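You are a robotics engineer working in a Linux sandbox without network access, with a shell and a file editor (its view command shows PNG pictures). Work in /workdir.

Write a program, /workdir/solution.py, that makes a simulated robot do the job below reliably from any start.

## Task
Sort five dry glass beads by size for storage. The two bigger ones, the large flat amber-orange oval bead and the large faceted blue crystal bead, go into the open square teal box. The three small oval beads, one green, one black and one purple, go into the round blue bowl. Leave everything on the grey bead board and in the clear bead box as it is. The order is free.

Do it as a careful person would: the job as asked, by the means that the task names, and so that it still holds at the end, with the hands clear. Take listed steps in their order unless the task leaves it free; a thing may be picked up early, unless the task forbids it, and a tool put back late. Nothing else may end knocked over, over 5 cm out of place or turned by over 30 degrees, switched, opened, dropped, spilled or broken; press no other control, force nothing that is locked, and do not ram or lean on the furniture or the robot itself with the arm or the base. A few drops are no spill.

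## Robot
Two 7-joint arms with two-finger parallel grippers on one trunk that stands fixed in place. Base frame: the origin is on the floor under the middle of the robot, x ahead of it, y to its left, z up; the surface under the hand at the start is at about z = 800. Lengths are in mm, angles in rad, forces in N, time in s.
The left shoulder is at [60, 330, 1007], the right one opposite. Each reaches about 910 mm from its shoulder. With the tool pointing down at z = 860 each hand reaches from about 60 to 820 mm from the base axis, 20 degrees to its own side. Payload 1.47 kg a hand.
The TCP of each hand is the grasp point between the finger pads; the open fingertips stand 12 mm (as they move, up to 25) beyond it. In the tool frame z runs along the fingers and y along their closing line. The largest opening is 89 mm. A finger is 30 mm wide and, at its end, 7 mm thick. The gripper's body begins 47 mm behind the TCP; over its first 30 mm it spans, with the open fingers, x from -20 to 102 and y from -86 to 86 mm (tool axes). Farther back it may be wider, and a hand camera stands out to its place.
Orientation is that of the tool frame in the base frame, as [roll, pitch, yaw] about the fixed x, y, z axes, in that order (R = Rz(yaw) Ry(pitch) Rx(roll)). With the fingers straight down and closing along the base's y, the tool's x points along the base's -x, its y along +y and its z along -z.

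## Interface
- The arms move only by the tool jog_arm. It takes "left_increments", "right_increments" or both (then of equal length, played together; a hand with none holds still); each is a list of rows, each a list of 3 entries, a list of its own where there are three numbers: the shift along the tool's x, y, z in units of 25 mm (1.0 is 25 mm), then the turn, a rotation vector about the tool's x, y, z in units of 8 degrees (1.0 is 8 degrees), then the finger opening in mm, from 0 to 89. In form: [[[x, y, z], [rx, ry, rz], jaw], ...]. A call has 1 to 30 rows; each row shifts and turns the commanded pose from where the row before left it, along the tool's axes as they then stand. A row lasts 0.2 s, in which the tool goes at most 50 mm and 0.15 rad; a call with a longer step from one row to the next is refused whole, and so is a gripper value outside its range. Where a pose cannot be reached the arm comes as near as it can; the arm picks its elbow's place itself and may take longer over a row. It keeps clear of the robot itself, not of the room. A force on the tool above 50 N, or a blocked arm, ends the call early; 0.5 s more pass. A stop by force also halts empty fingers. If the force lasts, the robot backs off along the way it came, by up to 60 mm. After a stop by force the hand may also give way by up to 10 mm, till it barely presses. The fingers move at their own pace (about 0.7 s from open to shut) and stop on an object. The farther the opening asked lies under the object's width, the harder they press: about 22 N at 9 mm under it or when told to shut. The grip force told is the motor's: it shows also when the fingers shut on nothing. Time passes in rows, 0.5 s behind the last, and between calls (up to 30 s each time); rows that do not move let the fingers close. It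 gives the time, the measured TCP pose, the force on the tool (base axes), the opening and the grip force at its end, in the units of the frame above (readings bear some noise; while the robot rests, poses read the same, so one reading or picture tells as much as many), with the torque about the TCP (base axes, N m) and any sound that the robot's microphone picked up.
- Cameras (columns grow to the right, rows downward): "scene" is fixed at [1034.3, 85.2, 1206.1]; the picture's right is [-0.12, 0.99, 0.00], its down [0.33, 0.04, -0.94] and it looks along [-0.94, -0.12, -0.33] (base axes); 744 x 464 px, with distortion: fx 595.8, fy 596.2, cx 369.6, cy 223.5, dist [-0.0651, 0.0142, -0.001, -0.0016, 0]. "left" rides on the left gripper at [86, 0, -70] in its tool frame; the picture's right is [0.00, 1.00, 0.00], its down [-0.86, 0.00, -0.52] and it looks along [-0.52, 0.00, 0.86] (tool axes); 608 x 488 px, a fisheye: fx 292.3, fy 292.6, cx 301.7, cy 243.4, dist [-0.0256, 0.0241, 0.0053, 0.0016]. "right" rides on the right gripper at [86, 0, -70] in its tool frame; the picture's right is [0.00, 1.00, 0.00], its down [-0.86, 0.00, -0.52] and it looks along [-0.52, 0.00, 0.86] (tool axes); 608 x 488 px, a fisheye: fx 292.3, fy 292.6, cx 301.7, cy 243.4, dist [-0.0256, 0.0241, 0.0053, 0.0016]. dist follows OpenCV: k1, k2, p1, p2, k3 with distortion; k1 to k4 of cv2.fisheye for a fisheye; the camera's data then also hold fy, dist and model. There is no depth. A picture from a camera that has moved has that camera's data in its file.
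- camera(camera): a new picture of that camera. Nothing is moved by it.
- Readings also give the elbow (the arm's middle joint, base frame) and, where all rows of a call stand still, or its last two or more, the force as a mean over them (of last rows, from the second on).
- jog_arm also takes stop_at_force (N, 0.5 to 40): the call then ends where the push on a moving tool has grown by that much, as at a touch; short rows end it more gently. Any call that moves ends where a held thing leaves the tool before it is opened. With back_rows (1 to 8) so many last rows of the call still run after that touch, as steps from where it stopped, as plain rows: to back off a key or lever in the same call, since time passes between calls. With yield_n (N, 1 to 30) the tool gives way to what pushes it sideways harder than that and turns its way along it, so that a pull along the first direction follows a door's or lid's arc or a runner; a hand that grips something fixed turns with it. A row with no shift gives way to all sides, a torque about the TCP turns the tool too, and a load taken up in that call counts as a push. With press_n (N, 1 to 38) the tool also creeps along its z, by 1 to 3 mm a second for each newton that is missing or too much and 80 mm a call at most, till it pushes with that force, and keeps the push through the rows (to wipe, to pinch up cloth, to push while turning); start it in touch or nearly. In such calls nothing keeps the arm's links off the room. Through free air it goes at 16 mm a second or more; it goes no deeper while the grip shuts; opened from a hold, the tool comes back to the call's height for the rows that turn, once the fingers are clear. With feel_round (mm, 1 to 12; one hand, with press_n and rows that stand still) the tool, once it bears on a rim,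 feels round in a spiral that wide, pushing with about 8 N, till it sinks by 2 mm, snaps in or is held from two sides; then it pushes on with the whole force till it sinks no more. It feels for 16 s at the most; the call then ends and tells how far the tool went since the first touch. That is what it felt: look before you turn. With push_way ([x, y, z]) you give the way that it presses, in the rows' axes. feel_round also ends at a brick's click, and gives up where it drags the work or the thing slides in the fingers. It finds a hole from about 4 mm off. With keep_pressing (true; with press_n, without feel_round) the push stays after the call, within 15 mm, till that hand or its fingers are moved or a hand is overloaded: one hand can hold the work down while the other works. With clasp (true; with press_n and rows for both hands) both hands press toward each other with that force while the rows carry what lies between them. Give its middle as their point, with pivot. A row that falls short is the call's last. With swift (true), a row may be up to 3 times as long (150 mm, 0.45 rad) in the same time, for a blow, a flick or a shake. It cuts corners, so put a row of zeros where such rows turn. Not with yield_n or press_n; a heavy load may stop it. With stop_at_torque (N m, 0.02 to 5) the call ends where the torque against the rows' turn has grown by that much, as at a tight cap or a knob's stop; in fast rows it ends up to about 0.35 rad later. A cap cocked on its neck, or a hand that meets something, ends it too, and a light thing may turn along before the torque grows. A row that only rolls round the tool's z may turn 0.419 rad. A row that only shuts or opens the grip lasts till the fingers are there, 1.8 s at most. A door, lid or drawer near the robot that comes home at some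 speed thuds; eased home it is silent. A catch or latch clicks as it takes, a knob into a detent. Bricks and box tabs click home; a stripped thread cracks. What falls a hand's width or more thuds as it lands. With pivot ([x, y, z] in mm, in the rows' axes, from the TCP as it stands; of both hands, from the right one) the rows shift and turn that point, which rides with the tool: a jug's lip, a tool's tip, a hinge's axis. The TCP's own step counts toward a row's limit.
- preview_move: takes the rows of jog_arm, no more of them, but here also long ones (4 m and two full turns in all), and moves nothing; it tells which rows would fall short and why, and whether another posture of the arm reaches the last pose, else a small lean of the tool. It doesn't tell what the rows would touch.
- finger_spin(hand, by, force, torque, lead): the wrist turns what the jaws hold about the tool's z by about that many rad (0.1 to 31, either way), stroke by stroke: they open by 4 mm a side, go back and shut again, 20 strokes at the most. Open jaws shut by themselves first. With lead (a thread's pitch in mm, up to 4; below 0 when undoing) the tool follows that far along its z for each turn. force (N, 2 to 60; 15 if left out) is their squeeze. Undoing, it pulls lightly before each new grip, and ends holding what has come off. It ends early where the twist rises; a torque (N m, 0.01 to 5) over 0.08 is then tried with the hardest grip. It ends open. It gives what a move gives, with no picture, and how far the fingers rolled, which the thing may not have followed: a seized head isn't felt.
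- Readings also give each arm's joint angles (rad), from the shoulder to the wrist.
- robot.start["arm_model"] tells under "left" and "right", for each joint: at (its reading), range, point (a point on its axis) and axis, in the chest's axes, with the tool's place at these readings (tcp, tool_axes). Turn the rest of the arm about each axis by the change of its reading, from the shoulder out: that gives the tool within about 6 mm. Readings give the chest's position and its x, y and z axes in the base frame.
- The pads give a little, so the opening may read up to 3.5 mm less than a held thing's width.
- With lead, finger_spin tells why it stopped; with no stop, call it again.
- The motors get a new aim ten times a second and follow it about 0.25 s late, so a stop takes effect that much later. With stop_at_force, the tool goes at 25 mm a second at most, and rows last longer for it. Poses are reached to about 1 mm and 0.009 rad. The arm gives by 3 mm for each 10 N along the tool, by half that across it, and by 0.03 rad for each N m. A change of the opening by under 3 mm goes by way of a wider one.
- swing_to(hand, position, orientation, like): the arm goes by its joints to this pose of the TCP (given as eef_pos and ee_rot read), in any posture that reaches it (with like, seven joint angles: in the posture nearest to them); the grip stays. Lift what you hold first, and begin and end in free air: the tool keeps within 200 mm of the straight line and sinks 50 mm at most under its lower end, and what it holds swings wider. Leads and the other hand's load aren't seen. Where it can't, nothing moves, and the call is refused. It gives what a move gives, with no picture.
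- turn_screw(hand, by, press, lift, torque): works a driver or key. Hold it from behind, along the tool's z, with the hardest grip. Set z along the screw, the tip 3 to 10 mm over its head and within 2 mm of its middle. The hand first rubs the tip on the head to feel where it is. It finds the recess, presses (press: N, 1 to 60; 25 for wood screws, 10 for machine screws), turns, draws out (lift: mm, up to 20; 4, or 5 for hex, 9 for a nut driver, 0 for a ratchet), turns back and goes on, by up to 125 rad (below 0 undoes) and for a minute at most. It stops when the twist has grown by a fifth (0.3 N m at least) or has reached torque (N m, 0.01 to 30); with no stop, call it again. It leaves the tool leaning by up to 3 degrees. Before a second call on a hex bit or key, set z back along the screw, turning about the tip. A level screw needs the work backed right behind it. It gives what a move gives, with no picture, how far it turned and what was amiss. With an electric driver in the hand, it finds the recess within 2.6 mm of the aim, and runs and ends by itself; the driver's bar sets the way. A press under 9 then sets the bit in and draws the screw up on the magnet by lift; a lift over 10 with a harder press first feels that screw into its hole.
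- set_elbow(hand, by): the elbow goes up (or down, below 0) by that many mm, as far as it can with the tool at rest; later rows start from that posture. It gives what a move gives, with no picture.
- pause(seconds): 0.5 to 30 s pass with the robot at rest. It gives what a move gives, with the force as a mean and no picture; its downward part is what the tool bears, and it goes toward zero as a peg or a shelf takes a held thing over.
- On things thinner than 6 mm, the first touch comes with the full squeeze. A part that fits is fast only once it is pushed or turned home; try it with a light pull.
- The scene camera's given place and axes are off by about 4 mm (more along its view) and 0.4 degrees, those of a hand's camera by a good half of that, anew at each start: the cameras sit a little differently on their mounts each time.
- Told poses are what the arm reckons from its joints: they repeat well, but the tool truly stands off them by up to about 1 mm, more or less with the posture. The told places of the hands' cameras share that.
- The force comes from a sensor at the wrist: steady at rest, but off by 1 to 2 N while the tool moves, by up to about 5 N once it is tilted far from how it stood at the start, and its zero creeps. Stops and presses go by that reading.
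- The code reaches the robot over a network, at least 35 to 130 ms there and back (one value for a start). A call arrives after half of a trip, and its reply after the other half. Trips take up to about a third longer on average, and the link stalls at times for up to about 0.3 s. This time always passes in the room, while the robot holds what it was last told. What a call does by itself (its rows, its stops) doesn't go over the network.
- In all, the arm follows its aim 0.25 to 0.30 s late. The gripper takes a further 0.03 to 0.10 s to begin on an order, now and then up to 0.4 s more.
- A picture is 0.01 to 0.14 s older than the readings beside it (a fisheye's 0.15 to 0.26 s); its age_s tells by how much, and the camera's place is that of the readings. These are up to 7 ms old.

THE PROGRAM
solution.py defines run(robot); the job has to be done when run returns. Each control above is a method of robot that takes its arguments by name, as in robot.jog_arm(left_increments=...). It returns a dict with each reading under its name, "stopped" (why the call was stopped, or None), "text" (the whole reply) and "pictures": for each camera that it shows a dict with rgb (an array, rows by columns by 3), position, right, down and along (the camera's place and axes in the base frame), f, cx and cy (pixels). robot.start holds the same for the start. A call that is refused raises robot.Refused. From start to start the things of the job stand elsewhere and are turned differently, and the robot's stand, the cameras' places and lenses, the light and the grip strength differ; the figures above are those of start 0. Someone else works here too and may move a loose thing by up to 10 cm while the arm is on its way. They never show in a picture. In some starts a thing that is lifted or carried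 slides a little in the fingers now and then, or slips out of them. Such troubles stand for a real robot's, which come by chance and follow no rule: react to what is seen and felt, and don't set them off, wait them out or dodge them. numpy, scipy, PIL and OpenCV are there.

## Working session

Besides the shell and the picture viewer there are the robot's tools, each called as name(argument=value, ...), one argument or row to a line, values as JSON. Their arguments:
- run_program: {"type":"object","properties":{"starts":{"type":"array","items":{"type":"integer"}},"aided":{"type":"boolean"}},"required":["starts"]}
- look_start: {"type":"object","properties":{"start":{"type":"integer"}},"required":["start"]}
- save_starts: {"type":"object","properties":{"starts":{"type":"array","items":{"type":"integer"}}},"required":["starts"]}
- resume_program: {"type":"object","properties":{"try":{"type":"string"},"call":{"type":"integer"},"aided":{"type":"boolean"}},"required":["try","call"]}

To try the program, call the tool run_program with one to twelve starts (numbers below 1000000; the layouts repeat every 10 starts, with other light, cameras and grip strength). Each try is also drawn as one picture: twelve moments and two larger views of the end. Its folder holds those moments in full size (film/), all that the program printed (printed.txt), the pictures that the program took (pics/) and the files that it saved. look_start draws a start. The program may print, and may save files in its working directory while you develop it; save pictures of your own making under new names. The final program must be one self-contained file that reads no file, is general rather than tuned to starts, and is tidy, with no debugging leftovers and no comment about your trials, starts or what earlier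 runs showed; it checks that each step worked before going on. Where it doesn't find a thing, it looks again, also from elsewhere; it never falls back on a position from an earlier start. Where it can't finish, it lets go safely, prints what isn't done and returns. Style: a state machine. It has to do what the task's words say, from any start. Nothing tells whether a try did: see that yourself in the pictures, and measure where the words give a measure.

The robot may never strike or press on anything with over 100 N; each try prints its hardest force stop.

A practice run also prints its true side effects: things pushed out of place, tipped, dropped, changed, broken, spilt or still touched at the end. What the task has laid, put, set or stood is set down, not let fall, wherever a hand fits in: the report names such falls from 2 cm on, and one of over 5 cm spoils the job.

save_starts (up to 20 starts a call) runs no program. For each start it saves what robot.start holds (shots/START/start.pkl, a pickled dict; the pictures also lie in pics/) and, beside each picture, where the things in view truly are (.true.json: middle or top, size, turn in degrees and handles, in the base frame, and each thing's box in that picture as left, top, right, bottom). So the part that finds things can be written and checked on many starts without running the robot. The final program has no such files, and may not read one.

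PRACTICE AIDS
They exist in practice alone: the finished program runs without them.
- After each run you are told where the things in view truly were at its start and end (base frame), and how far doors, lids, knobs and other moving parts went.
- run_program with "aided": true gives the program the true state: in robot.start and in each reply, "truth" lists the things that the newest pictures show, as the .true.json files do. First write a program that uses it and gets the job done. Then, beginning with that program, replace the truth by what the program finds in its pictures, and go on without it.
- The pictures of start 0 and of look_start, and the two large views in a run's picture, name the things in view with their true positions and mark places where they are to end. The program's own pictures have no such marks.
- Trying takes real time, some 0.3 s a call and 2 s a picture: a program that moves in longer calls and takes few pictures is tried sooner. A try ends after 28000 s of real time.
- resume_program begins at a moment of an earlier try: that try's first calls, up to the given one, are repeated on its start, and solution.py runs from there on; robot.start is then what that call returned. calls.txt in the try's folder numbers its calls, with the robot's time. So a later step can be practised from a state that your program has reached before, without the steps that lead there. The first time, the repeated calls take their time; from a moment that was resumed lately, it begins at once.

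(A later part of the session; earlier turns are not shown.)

```bash
cd /workdir; ls runs/002_start0 runs/002_start0/*/ | head -70 | tr '\n' ' '; echo; head -c 4000 runs/002_start0/printed.txt | tail -c 2500 | cut -c1-400; echo ......; grep -n "^move" runs/002_start0/printed.txt | cut -c1-215 | sed 's/stopped in row.*/STOP/' | head -64
```

```text
runs/002_start0: calls.txt film film.png log.pkl pics printed.txt solution.py  runs/002_start0/film/: 00_0s.png 01_12s.png 02_24s.png 03_37s.png 04_50s.png 05_62s.png 06_69s.png 07_82s.png 08_96s.png 09_109s.png 10_121s.png 11_128s.png  runs/002_start0/pics/: 000_left.json 000_left.png 000_right.json 000_right.png 000_scene.json 000_scene.png 002_left.json 002_left.png 007_right.json 007_right.png 009_right.json 009_right.png 014_right.json 014_right.png 017_right.json 017_right.png 020_right.json 020_right.png 024_right.json 024_right.png 029_right.json 029_right.png 032_right.json 032_right.png 034_right.json 034_right.png 039_right.json 039_right.png 042_right.json 042_right.png 045_right.json 045_right.png 049_right.json 049_right.png 054_right.json 054_right.png 057_right.json 057_right.png 059_right.json 059_right.png 064_right.json 064_right.png 067_right.json 067_right.png 070_right.json 070_right.png 
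[28.0, 27.0, 4.0], 'yaw': -90.0, 'tilt': 0, 'foot_top_z': [804.0, 808.0]}, {'name': 'small bag of spacers', 'centre': [719.0, -45.0, 818.0], 'size': [21.0, 47.0, 4.0], 'yaw': 180.0, 'tilt': 0, 'foot_top_z': [816.0, 820.0]}, {'name': 'pewter blank', 'centre': [625.0, -455.0, 806.0], 'size': [28.0, 27.0, 4.0], 'yaw': -90.0, 'tilt': 0, 'foot_top_z': [804.0, 808.0]}, {'name': 'flower glass bead', 'cen
move left [ 400.  420. 1050.] 0 -> 2.3 [399.6, 420.2, 1049.5] [-3.138, 0.0, 3.14] [-0.2, 0.0, -0.5] 88.8 0.1 [0.857, -0.721, -0.808, 2.192, -0.496, 1.503, -2.915] None []
dict_keys(['stopped', 'text', 't', 'left_eef_pos', 'left_ee_rot', 'left_ft_force', 'left_ft_torque', 'left_gripper_width', 'left_gripper_force', 'left_joint angles', 'left_elbow', 'right_eef_pos', 'right_ee_rot', 'right_ft_force', 'right_ft_torque', 'right_gripper_width', 'right_gripper_force', 'right_joint angles', 'right_elbow', "left joints allow a turn about the tool's z of", 'chest position',
t: 2.3
left_eef_pos: [399.6, 420.2, 1049.5]
left_ee_rot: [-3.138, 0.0, 3.14]
left_ft_force: [-0.2, 0.0, -0.5]
left_ft_torque: [-0.02, -0.05, -0.01]
left_gripper_width: 88.8
left_gripper_force: 0.1
left_joint angles: [0.857, -0.721, -0.808, 2.192, -0.496, 1.503, -2.915]
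left_elbow: [-20.0, 480.0, 1251.0]
right_eef_pos: [419.2, -195.9, 1079.7]
right_ee_rot: [-3.142, 0.002, -3.141]
right_ft_force: [0.2, 0.1, -0.2]
right_ft_torque: [-0.01, 0.03, 0.0]
right_gripper_width: 88.8
right_gripper_force: 0.1
right_joint angles: [1.415, -0.524, -0.806, 2.028, -0.372, 1.499, -2.433]
right_elbow: [80.0, -450.1, 1279.0]
left joints allow a turn about the tool's z of: [0.873, -6.283]
chest position: [0.2, 0.1, 1007.0]
chest axes: [[1.0, 0.0, 0.0], [0.0, 1.0, 0.0], [0.0, 0.0, 1.0]]
dict_keys(['stopped', 'text', 'taken', 'truth', 'pictures'])
taken
{'stopped': None, 'text': "right hand would fall short: row 1 (row 1: the arm would meet the robot's body; short by 0.0 mm and 0.052 rad; another posture of the arm reaches the last pose)", 'right hand would fall short': "row 1 (row 1: the arm wou
......
2:move left [ 400.  420. 1050.] 0 -> 2.3 [399.6, 420.2, 1049.5] [-3.138, 0.0, 3.14] [-0.2, 0.0, -0.5] 88.8 0.1 [0.857, -0.721, -0.808, 2.192, -0.496, 1.503, -2.915] None []
28:move right [ 506. -104.  900.] -1.7453292519943298 -> 6.0 [506.3, -104.7, 900.7] [3.14, 0.004, 1.398] [-0.1, 0.2, -0.3] 29.5 0.0 [1.309, 0.265, -0.894, 2.023, 0.246, 0.963, -1.108] None []
29:move right [ 506. -104.  850.] -1.7453292519943298 -> 7.2 [506.3, -103.1, 849.8] [-3.138, -0.001, 1.393] [0.0, 0.0, 0.3] 29.5 0.0 [1.239, 0.36, -0.815, 2.072, 0.353, 0.85, -1.175] None []
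30:move right [ 506. -104.  832.] -1.7453292519943298 -> 8.4 [504.9, -104.3, 831.3] [3.14, -0.001, 1.403] [-0.3, 0.2, 0.2] 29.5 0.1 [1.218, 0.389, -0.785, 2.094, 0.382, 0.801, -1.204] None []
31:move right [ 506. -104.  820.] -1.7453292519943298 -> 10.7 [506.5, -103.6, 824.9] [3.14, -0.002, 1.393] [0.0, 0.1, 0.6] 30.0 0.5 [1.23, 0.419, -0.799, 2.089, 0.421, 0.796, -1.22] STOP
53:move right [ 506.  -104.   826.9] -1.7453292519943298 -> 11.5 [505.4, -104.2, 826.6] [3.138, -0.002, 1.393] [0.2, 0.1, 0.1] 29.5 0.1 [1.236, 0.41, -0.805, 2.094, 0.412, 0.796, -1.215] None []
54:move right [ 505.4 -104.2  826.6] None -> 13.4 [505.7, -103.9, 827.0] [-3.136, 0.0, 1.393] [0.2, 0.0, 0.6] 11.5 21.4 [1.23, 0.414, -0.801, 2.084, 0.415, 0.81, -1.218] None []
55:move right [ 506. -104.  885.] -1.7453292519943298 -> 14.8 [505.2, -104.0, 885.4] [3.14, 0.0, 1.394] [-0.2, 0.3, -0.1] 11.5 22.1 [1.286, 0.286, -0.866, 2.047, 0.272, 0.923, -1.121] None []
56:move right [352.  85. 885.] 0 -> 18.5 [351.7, 84.7, 884.1] [-3.138, -0.001, -3.14] [0.3, 0.5, -0.2] 11.5 21.5 [1.401, 0.243, -0.469, 2.018, 0.138, 0.915, -2.285] None []
57:move right [352.  85. 850.] 0 -> 19.9 [352.4, 84.5, 849.5] [3.138, 0.003, -3.14] [-0.2, 0.0, 0.2] 11.5 21.5 [1.435, 0.304, -0.503, 2.059, 0.197, 0.819, -2.327] None []
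58:move right [352.  85. 822.] 0 -> 22.6 [351.6, 84.5, 834.0] [3.138, 0.003, -3.14] [-0.1, 0.4, 0.1] 11.5 22.2 [1.421, 0.332, -0.483, 2.072, 0.215, 0.782, -2.337] STOP
59:move right [352.   85.  835.5] 0 -> 23.4 [351.4, 84.4, 834.9] [-3.134, -0.005, -3.14] [-0.2, -0.1, 0.1] 11.5 22.1 [1.417, 0.337, -0.483, 2.056, 0.215, 0.803, -2.337] None []
60:move right [351.4  84.4 834.9] None -> 24.9 [352.4, 84.8, 834.8] [-3.134, -0.003, -3.14] [-0.1, -0.1, -0.1] 19.6 0.0 [1.415, 0.34, -0.482, 2.054, 0.216, 0.805, -2.339] None []
61:move right [352.  85. 885.] 0 -> 26.3 [351.9, 84.6, 885.1] [3.138, -0.003, -3.141] [-0.2, -0.1, -0.3] 19.6 0.0 [1.419, 0.241, -0.49, 2.019, 0.15, 0.913, -2.293] None []
62:move right [351.9  84.6 885.1] None -> 27.8 [351.7, 84.6, 885.2] [3.136, 0.002, 3.141] [-0.3, -0.1, -0.1] 80.4 0.0 [1.422, 0.237, -0.49, 2.025, 0.143, 0.906, -2.286] None []
63:move right [ 307. -120.  900.] -2.1642082724729685 -> 31.9 [307.1, -119.4, 900.5] [-3.142, 0.0, 0.972] [0.0, 0.2, 0.2] 30.4 0.1 [1.183, -0.459, -0.468, 2.639, -0.25, 0.934, -0.065] None []
64:move right [ 307. -120.  850.] -2.1642082724729685 -> 33.3 [306.2, -120.4, 850.0] [-3.14, 0.004, 0.984] [-0.4, 0.0, 0.0] 30.4 0.0 [1.187, -0.339, -0.501, 2.712, -0.237, 0.745, -0.098] None []
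65:move right [ 307. -120.  832.] -2.1642082724729685 -> 34.3 [307.5, -120.3, 832.0] [-3.14, 0.004, 0.976] [0.0, 0.1, -0.3] 30.4 0.1 [1.192, -0.278, -0.517, 2.73, -0.22, 0.67, -0.108] None []
66:move right [ 307. -120.  820.] -2.1642082724729685 -> 36.5 [307.4, -119.7, 825.0] [3.136, -0.003, 0.975] [-0.3, 0.0, 0.3] 30.4 0.2 [1.192, -0.258, -0.515, 2.742, -0.222, 0.632, -0.105] STOP
88:move right [ 307. -120.  827.] -2.1642082724729685 -> 37.4 [306.3, -119.6, 827.2] [-3.14, 0.002, 0.974] [-0.1, 0.3, -0.2] 30.4 0.1 [1.194, -0.265, -0.515, 2.738, -0.213, 0.649, -0.11] None []
89:move right [ 306.3 -119.6  827.2] None -> 39.3 [306.4, -119.6, 827.1] [-3.14, 0.002, 0.976] [-0.3, 0.1, 0.0] 11.5 21.7 [1.194, -0.265, -0.515, 2.737, -0.213, 0.649, -0.11] None []
90:move right [ 307. -120.  885.] -2.1642082724729685 -> 40.8 [307.6, -120.4, 885.0] [-3.141, -0.003, 0.982] [-0.3, 0.1, 0.2] 11.5 22.1 [1.155, -0.428, -0.456, 2.669, -0.237, 0.873, -0.093] None []
91:move right [352.  85. 885.] 0 -> 44.8 [352.5, 85.5, 886.1] [3.136, -0.002, 3.133] [-0.3, 0.3, 0.1] 11.5 22.2 [1.426, 0.243, -0.497, 2.018, 0.15, 0.913, -2.285] None []
92:move right [352.  85. 850.] 0 -> 46.2 [351.7, 84.3, 849.5] [-3.138, -0.002, 3.14] [-0.4, 0.0, 0.1] 11.5 22.2 [1.401, 0.304, -0.468, 2.051, 0.182, 0.829, -2.313] None []
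93:move right [352.  85. 822.] 0 -> 48.0 [352.4, 85.4, 843.8] [-3.138, 0.0, -3.133] [0.1, 0.1, 1.1] 11.5 22.1 [1.393, 0.316, -0.459, 2.053, 0.188, 0.815, -2.325] STOP
94:move right [352.   85.  845.3] 0 -> 48.8 [351.5, 83.9, 844.8] [-3.138, 0.0, -3.142] [-0.1, 0.3, -0.3] 11.5 21.7 [1.396, 0.309, -0.461, 2.059, 0.185, 0.815, -2.314] None []
95:move right [351.5  83.9 844.8] None -> 50.3 [351.7, 84.1, 844.9] [-3.138, 0.0, -3.142] [-0.3, 0.0, -0.1] 19.6 0.1 [1.396, 0.309, -0.461, 2.058, 0.185, 0.815, -2.314] None []
96:move right [352.  85. 885.] 0 -> 51.5 [352.1, 85.4, 885.2] [3.14, 0.004, 3.141] [0.0, 0.1, 0.2] 19.6 0.0 [1.398, 0.239, -0.464, 2.019, 0.133, 0.909, -2.278] None []
97:move right [352.1  85.4 885.2] None -> 53.0 [352.1, 85.5, 885.1] [3.14, 0.002, 3.141] [-0.2, 0.1, 0.1] 79.6 0.0 [1.396, 0.239, -0.464, 2.018, 0.133, 0.911, -2.278] None []
98:move right [ 394. -232.  900.] -2.0420352248333655 -> 56.9 [392.7, -232.6, 899.6] [3.141, -0.009, 1.094] [0.2, 0.1, -0.2] 30.0 0.1 [0.944, -0.412, -0.644, 2.573, -0.298, 0.922, -0.571] None []
99:move right [ 394. -232.  850.] -2.0420352248333655 -> 58.1 [394.2, -232.3, 849.8] [-3.14, 0.005, 1.103] [-0.3, 0.0, -0.4] 30.0 0.0 [0.969, -0.271, -0.698, 2.63, -0.26, 0.744, -0.62] None []
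100:move right [ 394. -232.  832.] -2.0420352248333655 -> 59.2 [393.4, -232.2, 832.2] [3.14, 0.005, 1.096] [-0.7, 0.2, -0.2] 30.0 0.0 [0.979, -0.218, -0.712, 2.655, -0.236, 0.67, -0.634] None []
101:move right [ 394. -232.  820.] -2.0420352248333655 -> 61.4 [394.1, -231.7, 825.0] [-3.14, -0.004, 1.105] [-0.6, -0.2, 1.0] 30.0 0.0 [0.986, -0.192, -0.726, 2.66, -0.209, 0.635, -0.665] STOP
123:move right [ 394. -232.  827.] -2.0420352248333655 -> 62.2 [394.1, -231.9, 826.9] [3.138, 0.003, 1.096] [-0.4, -0.1, 0.0] 30.0 0.2 [0.981, -0.197, -0.716, 2.658, -0.223, 0.646, -0.641] None []
124:move right [ 394.1 -231.9  826.9] None -> 63.9 [394.1, -231.9, 826.9] [3.138, 0.003, 1.096] [-0.2, 0.0, -0.1] 11.5 21.7 [0.981, -0.197, -0.716, 2.658, -0.223, 0.646, -0.641] None []
125:move right [ 394. -232.  885.] -2.0420352248333655 -> 65.4 [393.9, -232.2, 885.9] [3.138, 0.003, 1.096] [0.0, 0.1, 0.0] 11.5 21.9 [0.927, -0.365, -0.634, 2.588, -0.286, 0.873, -0.583] None []
126:move right [352.  85. 885.] 0 -> 69.2 [351.2, 85.3, 885.5] [3.133, -0.007, -3.138] [-0.2, 0.4, -0.4] 11.5 22.2 [1.41, 0.239, -0.48, 2.021, 0.152, 0.911, -2.297] None []
127:move right [352.  85. 850.] 0 -> 70.7 [351.3, 84.6, 850.1] [3.138, 0.0, -3.14] [0.0, 0.1, 0.4] 11.5 21.9 [1.391, 0.297, -0.456, 2.058, 0.178, 0.822, -2.313] None []
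128:move right [352.  85. 822.] 0 -> 72.5 [351.5, 85.6, 843.9] [-3.136, 0.002, -3.14] [-0.2, 0.3, 0.6] 11.5 22.3 [1.386, 0.314, -0.447, 2.053, 0.178, 0.815, -2.309] STOP
129:move right [352.   85.  845.4] 0 -> 73.4 [351.8, 84.4, 844.4] [3.14, 0.0, 3.134] [0.0, 0.2, 0.0] 11.5 22.2 [1.384, 0.305, -0.449, 2.063, 0.183, 0.808, -2.307] None []
130:move right [351.8  84.4 844.4] None -> 74.9 [351.8, 84.7, 844.5] [3.14, 0.0, 3.134] [0.0, 0.2, -0.1] 19.6 0.0 [1.384, 0.305, -0.449, 2.061, 0.183, 0.808, -2.307] None []
131:move right [352.  85. 885.] 0 -> 76.4 [352.5, 84.2, 885.5] [3.138, 0.002, -3.14] [-0.1, -0.3, 0.0] 19.6 0.0 [1.382, 0.236, -0.452, 2.021, 0.129, 0.909, -2.281] None []
132:move right [352.5  84.2 885.5] None -> 78.1 [352.5, 84.5, 885.0] [3.138, 0.002, -3.14] [0.0, 0.3, 0.0] 79.6 0.2 [1.382, 0.236, -0.45, 2.021, 0.131, 0.908, -2.281] None []
133:move right [ 400. -420. 1050.] 0 -> 82.3 [401.3, -419.9, 1052.0] [3.14, 0.002, -3.138] [-0.2, 0.4, -0.2] 79.6 0.1 [0.916, -0.754, -0.831, 2.178, -0.529, 1.532, -2.882] None []
134:move left [358. 185. 900.] 1.239183768915974 -> 84.9 [357.5, 185.4, 900.1] [-3.136, 0.0, -1.902] [0.1, 0.1, 0.5] 38.9 0.0 [0.77, -0.408, -0.311, 2.627, -0.155, 0.908, -1.323] None []
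135:move left [358. 185. 850.] 1.239183768915974 -> 86.1 [358.4, 184.7, 849.7] [3.134, 0.004, -1.903] [0.0, 0.1, 0.2] 38.9 0.0 [0.777, -0.279, -0.333, 2.686, -0.138, 0.733, -1.344] None []
136:move left [358. 185. 832.] 1.239183768915974 -> 87.2 [358.3, 185.3, 832.9] [3.14, -0.005, -1.904] [-0.1, 0.2, -0.1] 38.9 0.1 [0.78, -0.237, -0.347, 2.71, -0.122, 0.66, -1.365] None []
137:move left [358. 185. 820.] 1.239183768915974 -> 89.3 [358.3, 184.9, 824.6] [-3.138, -0.002, -1.903] [0.3, -0.1, 0.9] 38.9 0.1 [0.78, -0.215, -0.346, 2.723, -0.124, 0.62, -1.36] STOP
159:move left [358.  185.  826.6] 1.239183768915974 -> 90.2 [357.3, 185.0, 826.6] [-3.136, -0.002, -1.903] [0.0, 0.0, 0.3] 38.9 0.0 [0.78, -0.225, -0.342, 2.724, -0.127, 0.627, -1.356] None []
160:move left [357.3 185.  826.6] None -> 91.8 [357.9, 184.9, 826.5] [-3.136, -0.002, -1.903] [0.2, 0.1, 0.2] 20.8 21.8 [0.78, -0.222, -0.344, 2.723, -0.126, 0.627, -1.358] None []
161:move left [358. 185. 885.] 1.239183768915974 -> 93.3 [358.1, 184.6, 885.0] [3.138, 0.002, -1.902] [0.2, 0.2, 0.1] 20.8 21.9 [0.763, -0.368, -0.307, 2.641, -0.145, 0.862, -1.333] None []
162:move left [476.  46. 885.] 0 -> 96.0 [476.0, 46.1, 884.1] [-3.138, -0.005, 3.141] [0.3, 0.4, 0.5] 20.8 21.8 [0.871, 0.215, -0.288, 2.033, 0.084, 0.906, -2.604] None []
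163:move left [476.  46. 850.] 0 -> 97.4 [476.0, 46.1, 849.4] [-3.141, 0.002, -3.14] [-0.3, 0.2, 0.2] 20.8 21.8 [0.86, 0.269, -0.274, 2.073, 0.098, 0.81, -2.609] None []
164:move left [476.  46. 822.] 0 -> 98.6 [476.2, 45.9, 849.1] [-3.141, 0.002, -3.14] [-0.3, 0.2, 0.8] 20.8 21.6 [0.859, 0.271, -0.272, 2.072, 0.098, 0.81, -2.609] STOP
165:move left [476.   46.  850.6] 0 -> 99.5 [475.9, 46.4, 850.6] [3.132, 0.002, -3.14] [0.0, 0.4, 0.2] 20.8 21.9 [0.862, 0.271, -0.274, 2.066, 0.089, 0.82, -2.602] None []
166:move left [475.9  46.4 850.6] None -> 100.9 [475.9, 46.3, 850.5] [3.132, 0.002, -3.14] [-0.1, 0.2, 0.6] 28.3 0.1 [0.862, 0.271, -0.274, 2.066, 0.089, 0.82, -2.602] None []
167:move left [476.  46. 885.] 0 -> 102.2 [476.0, 46.3, 884.9] [3.141, 0.002, -3.14] [-0.3, 0.2, 0.4] 28.3 0.1 [0.857, 0.209, -0.271, 2.039, 0.07, 0.901, -2.592] None []
168:move left [476.   46.3 884.9] None -> 103.7 [476.1, 46.3, 885.4] [3.141, 0.002, -3.14] [-0.1, -0.2, 0.2] 80.0 0.0 [0.857, 0.209, -0.271, 2.037, 0.07, 0.902, -2.592] None []
169:move left [406. 224. 900.] 1.8849555921538759 -> 107.3 [406.5, 224.1, 899.0] [3.136, -0.007, -1.26] [0.0, 0.1, -0.1] 40.0 0.1 [0.677, -0.29, -0.377, 2.527, -0.126, 0.888, -0.866] None []
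170:move left [406. 224. 850.] 1.8849555921538759 -> 108.6 [405.8, 224.9, 849.8] [3.14, 0.004, -1.253] [-0.2, -0.3, 0.3] 40.0 0.1 [0.679, -0.18, -0.387, 2.592, -0.105, 0.723, -0.876] None []
171:move left [406. 224. 832.] 1.8849555921538759 -> 109.6 [406.6, 223.8, 832.1] [-3.141, 0.004, -1.26] [0.2, 0.0, 0.3] 39.6 0.1 [0.684, -0.127, -0.393, 2.608, -0.084, 0.656, -0.901] None []
172:move left [406. 224. 820.] 1.8849555921538759 -> 111.9 [406.3, 223.0, 824.4] [-3.141, 0.002, -1.262] [0.3, 0.0, 0.2] 39.6 0.0 [0.686, -0.106, -0.393, 2.615, -0.072, 0.627, -0.908] STOP
194:move left [406.  224.  826.4] 1.8849555921538759 -> 112.8 [405.1, 224.4, 826.2] [3.14, -0.007, -1.252] [0.3, 0.2, 0.1] 40.0 0.1 [0.682, -0.119, -0.396, 2.621, -0.068, 0.628, -0.908] None []
195:move left [405.1 224.4 826.2] None -> 114.7 [405.0, 224.4, 826.2] [3.14, -0.007, -1.252] [0.2, 0.2, 0.3] 12.0 22.3 [0.682, -0.119, -0.394, 2.621, -0.068, 0.628, -0.908] None []
```

View /workdir/runs/002_start0/film.png

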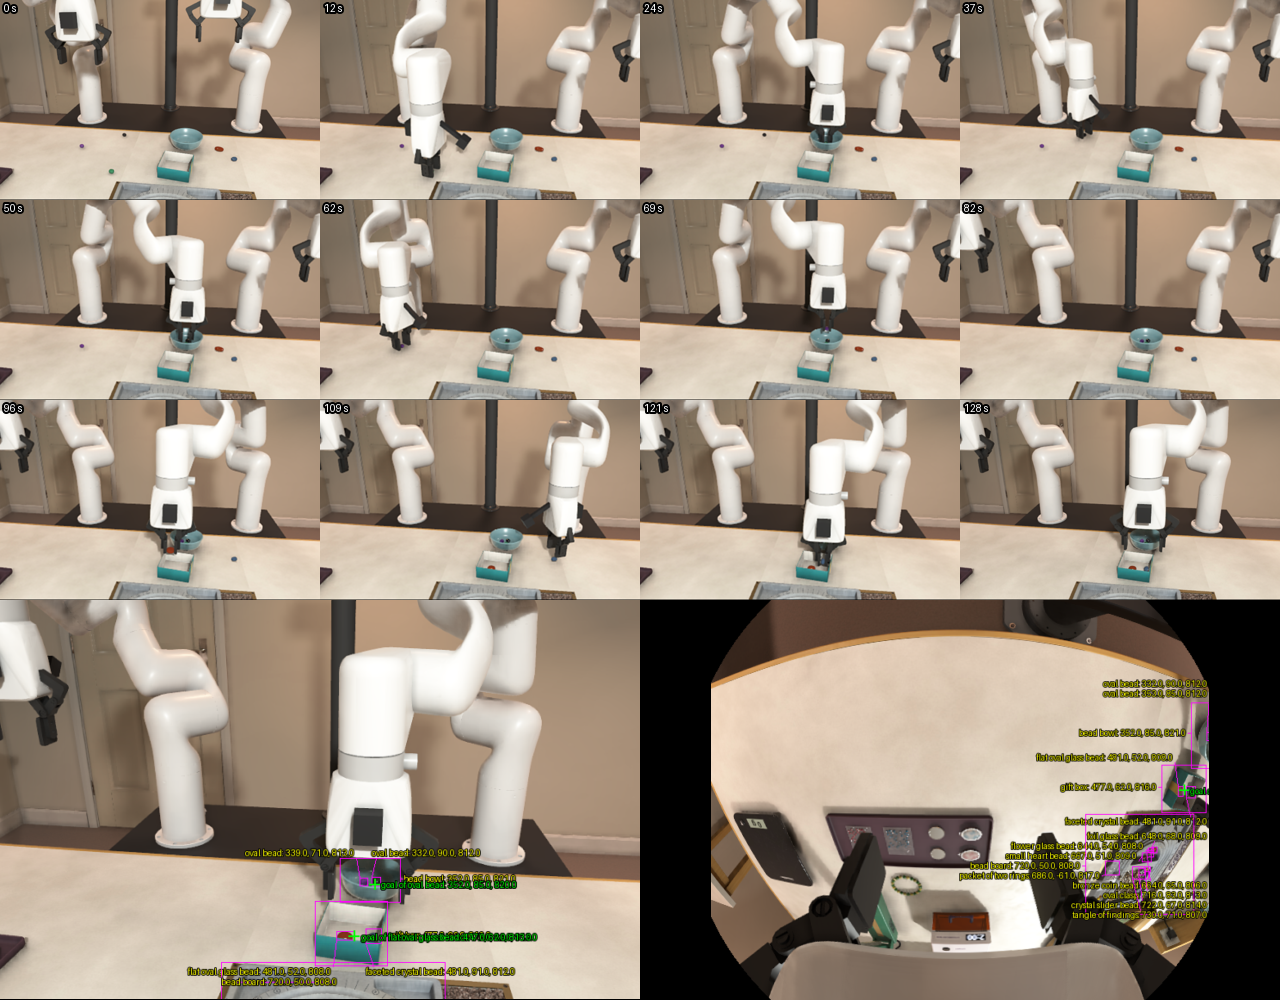

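```bash
cd /workdir; python3 - <<'EOF'
import pickle,cv2,numpy as np
log=pickle.load(open('runs/002_start0/log.pkl','rb'))
print(log[1][2]['text'], log[1][2]['taken'])
ims=[(t,r['pictures'][c]['rgb']) for t,c,r in log][1:]
sel=[0,1,2,3,4,6, 14,17,18,19,20,21, 22,24,25,26,27,28, 29,30,31,32,33,34]
def lab(i):
    im=ims[i][1][:420,100:510].copy(); cv2.putText(im,f'{i} {ims[i][0]}',(5,20),0,0.7,(255,255,0),2); return im
g=np.vstack([np.hstack([lab(i) for i in sel[k:k+6]]) for k in range(0,24,6)])
cv2.imwrite('view/close.png',cv2.resize(g,None,fx=0.8,fy=0.8,interpolation=cv2.INTER_AREA)[...,::-1])
a=cv2.imread('runs/002_start0/film/10_121s.png'); print(a.shape)
b=cv2.imread('runs/002_start0/film/08_96s.png')
h,w=a.shape[:2]
cv2.imwrite('view/f.png',np.hstack([cv2.resize(x[int(h*.55):int(h*.95),int(w*.42):int(w*.72)],None,fx=4,fy=4,interpolation=cv2.INTER_CUBIC) for x in (a,b)]))
EOF
```

```text
taken 
(400, 640, 3)
```

View /workdir/view/close.png

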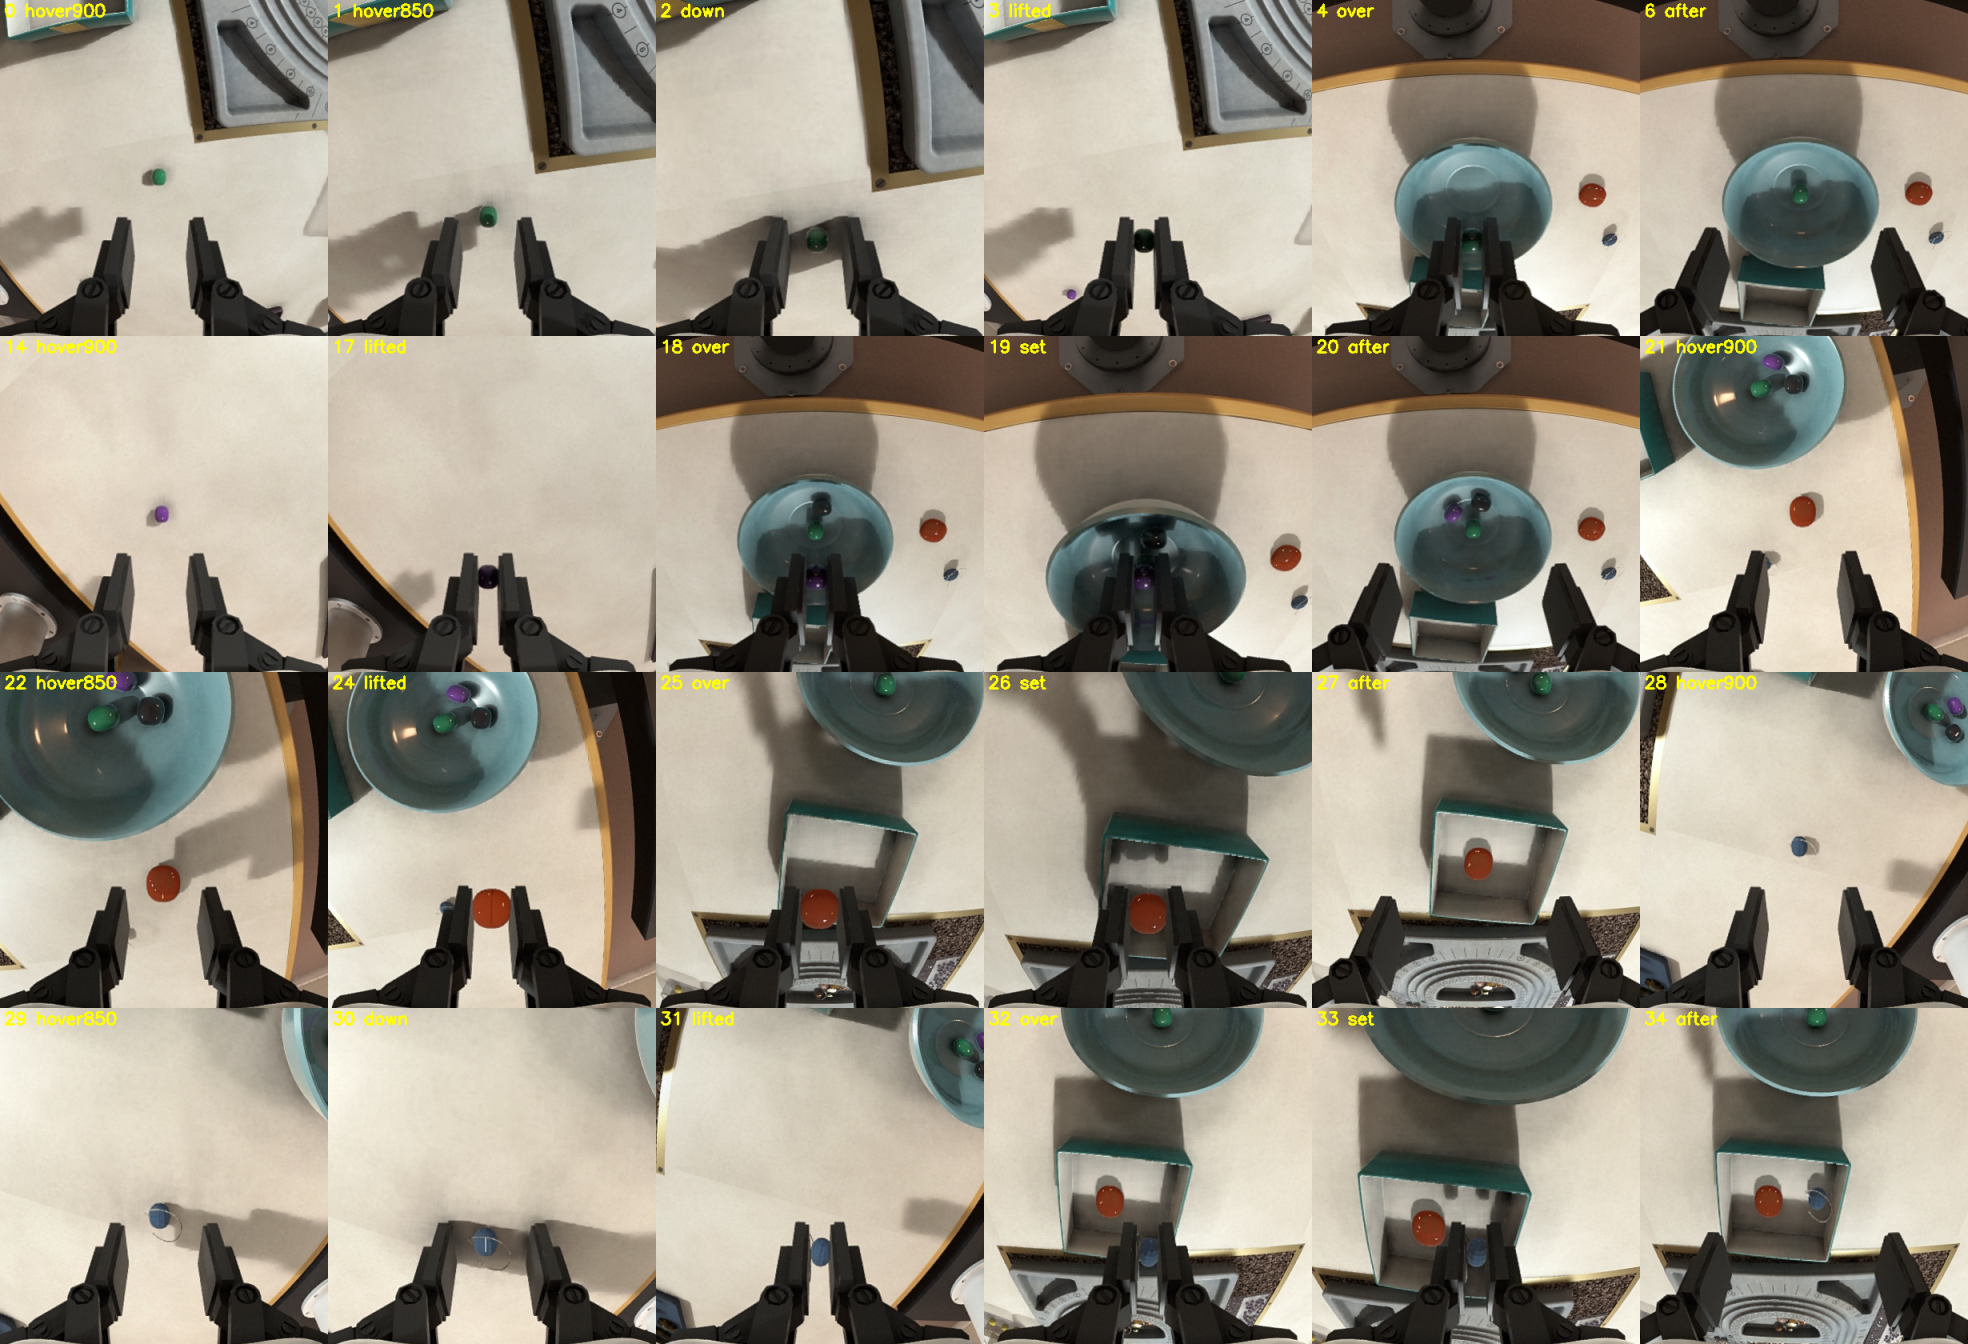

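View /workdir/view/f.png

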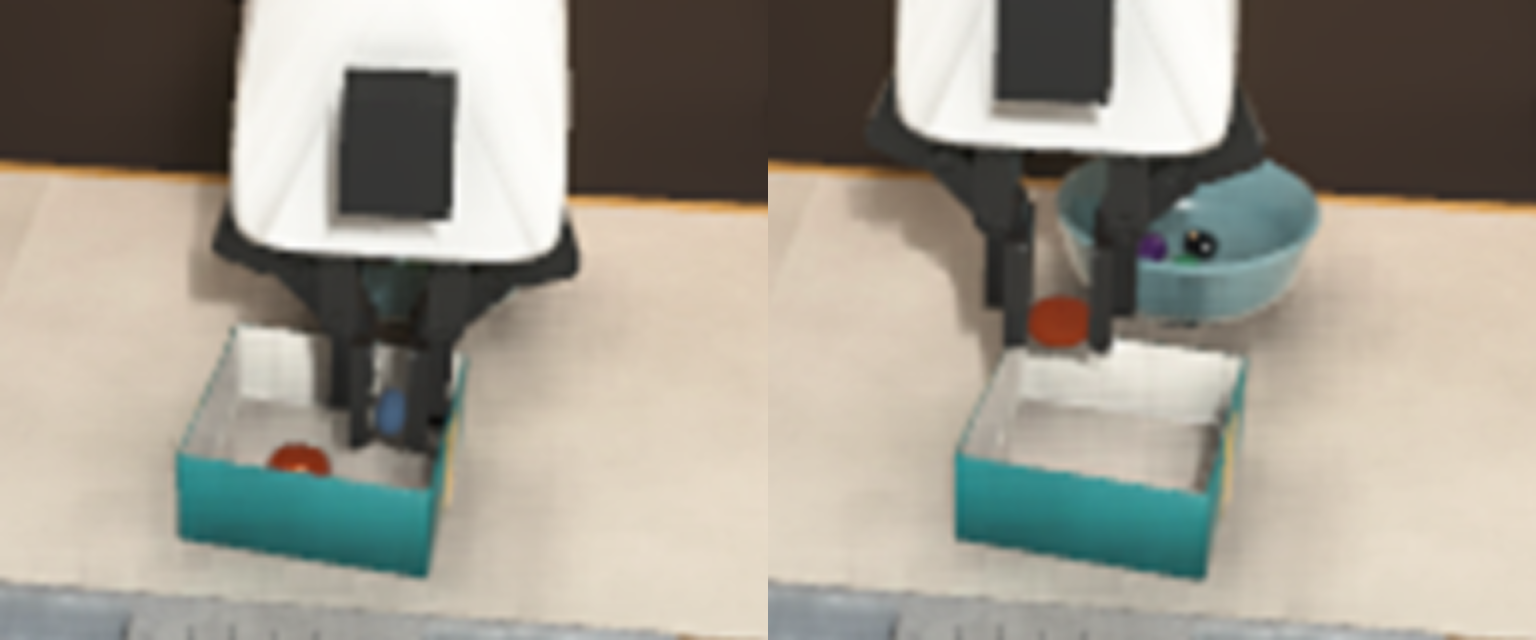

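```bash
cd /workdir; python3 - <<'EOF'
import pickle,cv2,numpy as np
log=pickle.load(open('runs/002_start0/log.pkl','rb'))
L=log[1:]
ims=[(t,r['pictures'][c]['rgb']) for t,c,r in L]
def crop(i,cx,cy,r=60):
    im=ims[i][1][cy-r:cy+r,cx-r:cx+r]; im=cv2.resize(im,(480,480),interpolation=cv2.INTER_CUBIC)
    im=(255*(im/255.)**0.7).astype(np.uint8)
    cv2.putText(im,f'{i} {ims[i][0]}',(5,20),0,0.7,(255,255,0),2); return im
g=np.vstack([np.hstack([crop(28,302,222),crop(29,302,262),crop(30,302,300),crop(31,302,305)]),np.hstack([crop(34,302,240),crop(1,302,270),crop(17,302,305),crop(24,302,300)])])
cv2.imwrite('view/close.png',g[...,::-1])
for i in (28,29,30,31,34):
    print(i,[t for t in L[i][2]['truth'] if 'crystal bead' in t['name']])
p=L[30][2]['pictures']['left']; print({k:v for k,v in p.items() if k!='rgb'})
# finger profile from silhouette (picture 17, jaw 11.5) on the finger's front face x=+15
im=ims[17][1].astype(float).mean(2)
f,cx,cy=292.3,301.7,243.4
def proj(P):
    d=np.array(P)-[86,0,-70]; x=d[1]; y=d@[-0.855,0,-0.518]; z=d@[-0.518,0,0.855]
    r=np.hypot(x,y); th=np.arctan2(r,z); td=th*(1-0.0256*th**2+0.0241*th**4+0.0053*th**6)
    return cx+f*td*x/r, cy+f*td*y/r
for z in range(26,-24,-2):
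    ys=np.arange(-60,60,0.25); v=[im[int(round(proj([15,y,z])[1])),int(round(proj([15,y,z])[0]))] for y in ys]
    dark=ys[np.array(v)<90]
    print(z, (dark.min(),dark.max()) if len(dark) else None, end=' | ')
EOF
```

```text
28 [{'name': 'faceted crystal bead', 'centre': [406.0, 224.0, 807.0], 'size': [25.0, 22.0, 12.0], 'yaw': -72.0, 'tilt': 6, 'foot_top_z': [799.0, 814.0]}]
29 [{'name': 'faceted crystal bead', 'centre': [406.0, 224.0, 807.0], 'size': [25.0, 22.0, 12.0], 'yaw': -72.0, 'tilt': 6, 'foot_top_z': [799.0, 814.0]}]
30 [{'name': 'faceted crystal bead', 'centre': [406.0, 224.0, 807.0], 'size': [25.0, 22.0, 12.0], 'yaw': -72.0, 'tilt': 6, 'foot_top_z': [799.0, 814.0]}]
31 [{'name': 'faceted crystal bead', 'centre': [405.0, 228.0, 870.0], 'size': [25.0, 22.0, 12.0], 'yaw': -79.0, 'tilt': 83, 'foot_top_z': [858.0, 883.0]}]
34 [{'name': 'faceted crystal bead', 'centre': [481.0, 91.0, 812.0], 'size': [25.0, 22.0, 12.0], 'yaw': 174.0, 'tilt': 23, 'foot_top_z': [802.0, 822.0]}]
{'position': array([431. , 143.7, 896.4]), 'right': array([-9.496e-01, -3.134e-01,  4.000e-04]), 'down': array([-0.2693,  0.817 ,  0.5098]), 'along': array([-0.1601,  0.4841, -0.8603]), 'f': 292.3, 'cx': 301.7, 'cy': 243.4, 'fy': 292.6, 'dist': array([-0.0256,  0.0241,  0.0053,  0.0016]), 'model': 'fisheye', 'age_s': 0.239}
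26 None | 24 (np.float64(-13.0), np.float64(11.0)) | 22 (np.float64(-12.75), np.float64(11.0)) | 20 (np.float64(-13.0), np.float64(11.25)) | 18 (np.float64(-13.25), np.float64(11.0)) | 16 (np.float64(-13.0), np.float64(11.25)) | 14 (np.float64(-13.25), np.float64(11.0)) | 12 (np.float64(-13.0), np.float64(11.25)) | 10 (np.float64(-12.75), np.float64(11.25)) | 8 (np.float64(-60.0), np.float64(11.0)) | 6 (np.float64(-60.0), np.float64(16.25)) | 4 (np.float64(-60.0), np.float64(16.25)) | 2 (np.float64(-60.0), np.float64(16.5)) | 0 (np.float64(-60.0), np.float64(16.5)) | -2 (np.float64(-60.0), np.float64(16.25)) | -4 (np.float64(-60.0), np.float64(16.25)) | -6 (np.float64(-60.0), np.float64(16.5)) | -8 (np.float64(-60.0), np.float64(16.5)) | -10 (np.float64(-60.0), np.float64(16.5)) | -12 (np.float64(-60.0), np.float64(16.25)) | -14 (np.float64(-57.0), np.float64(16.5)) | -16 (np.float64(-55.25), np.float64(18.25)) | -18 (np.float64(-60.0), np.float64(20.0)) | -20 (np.float64(-60.0), np.float64(20.5)) | -22 (np.float64(-60.0), np.float64(20.75)) | 
```

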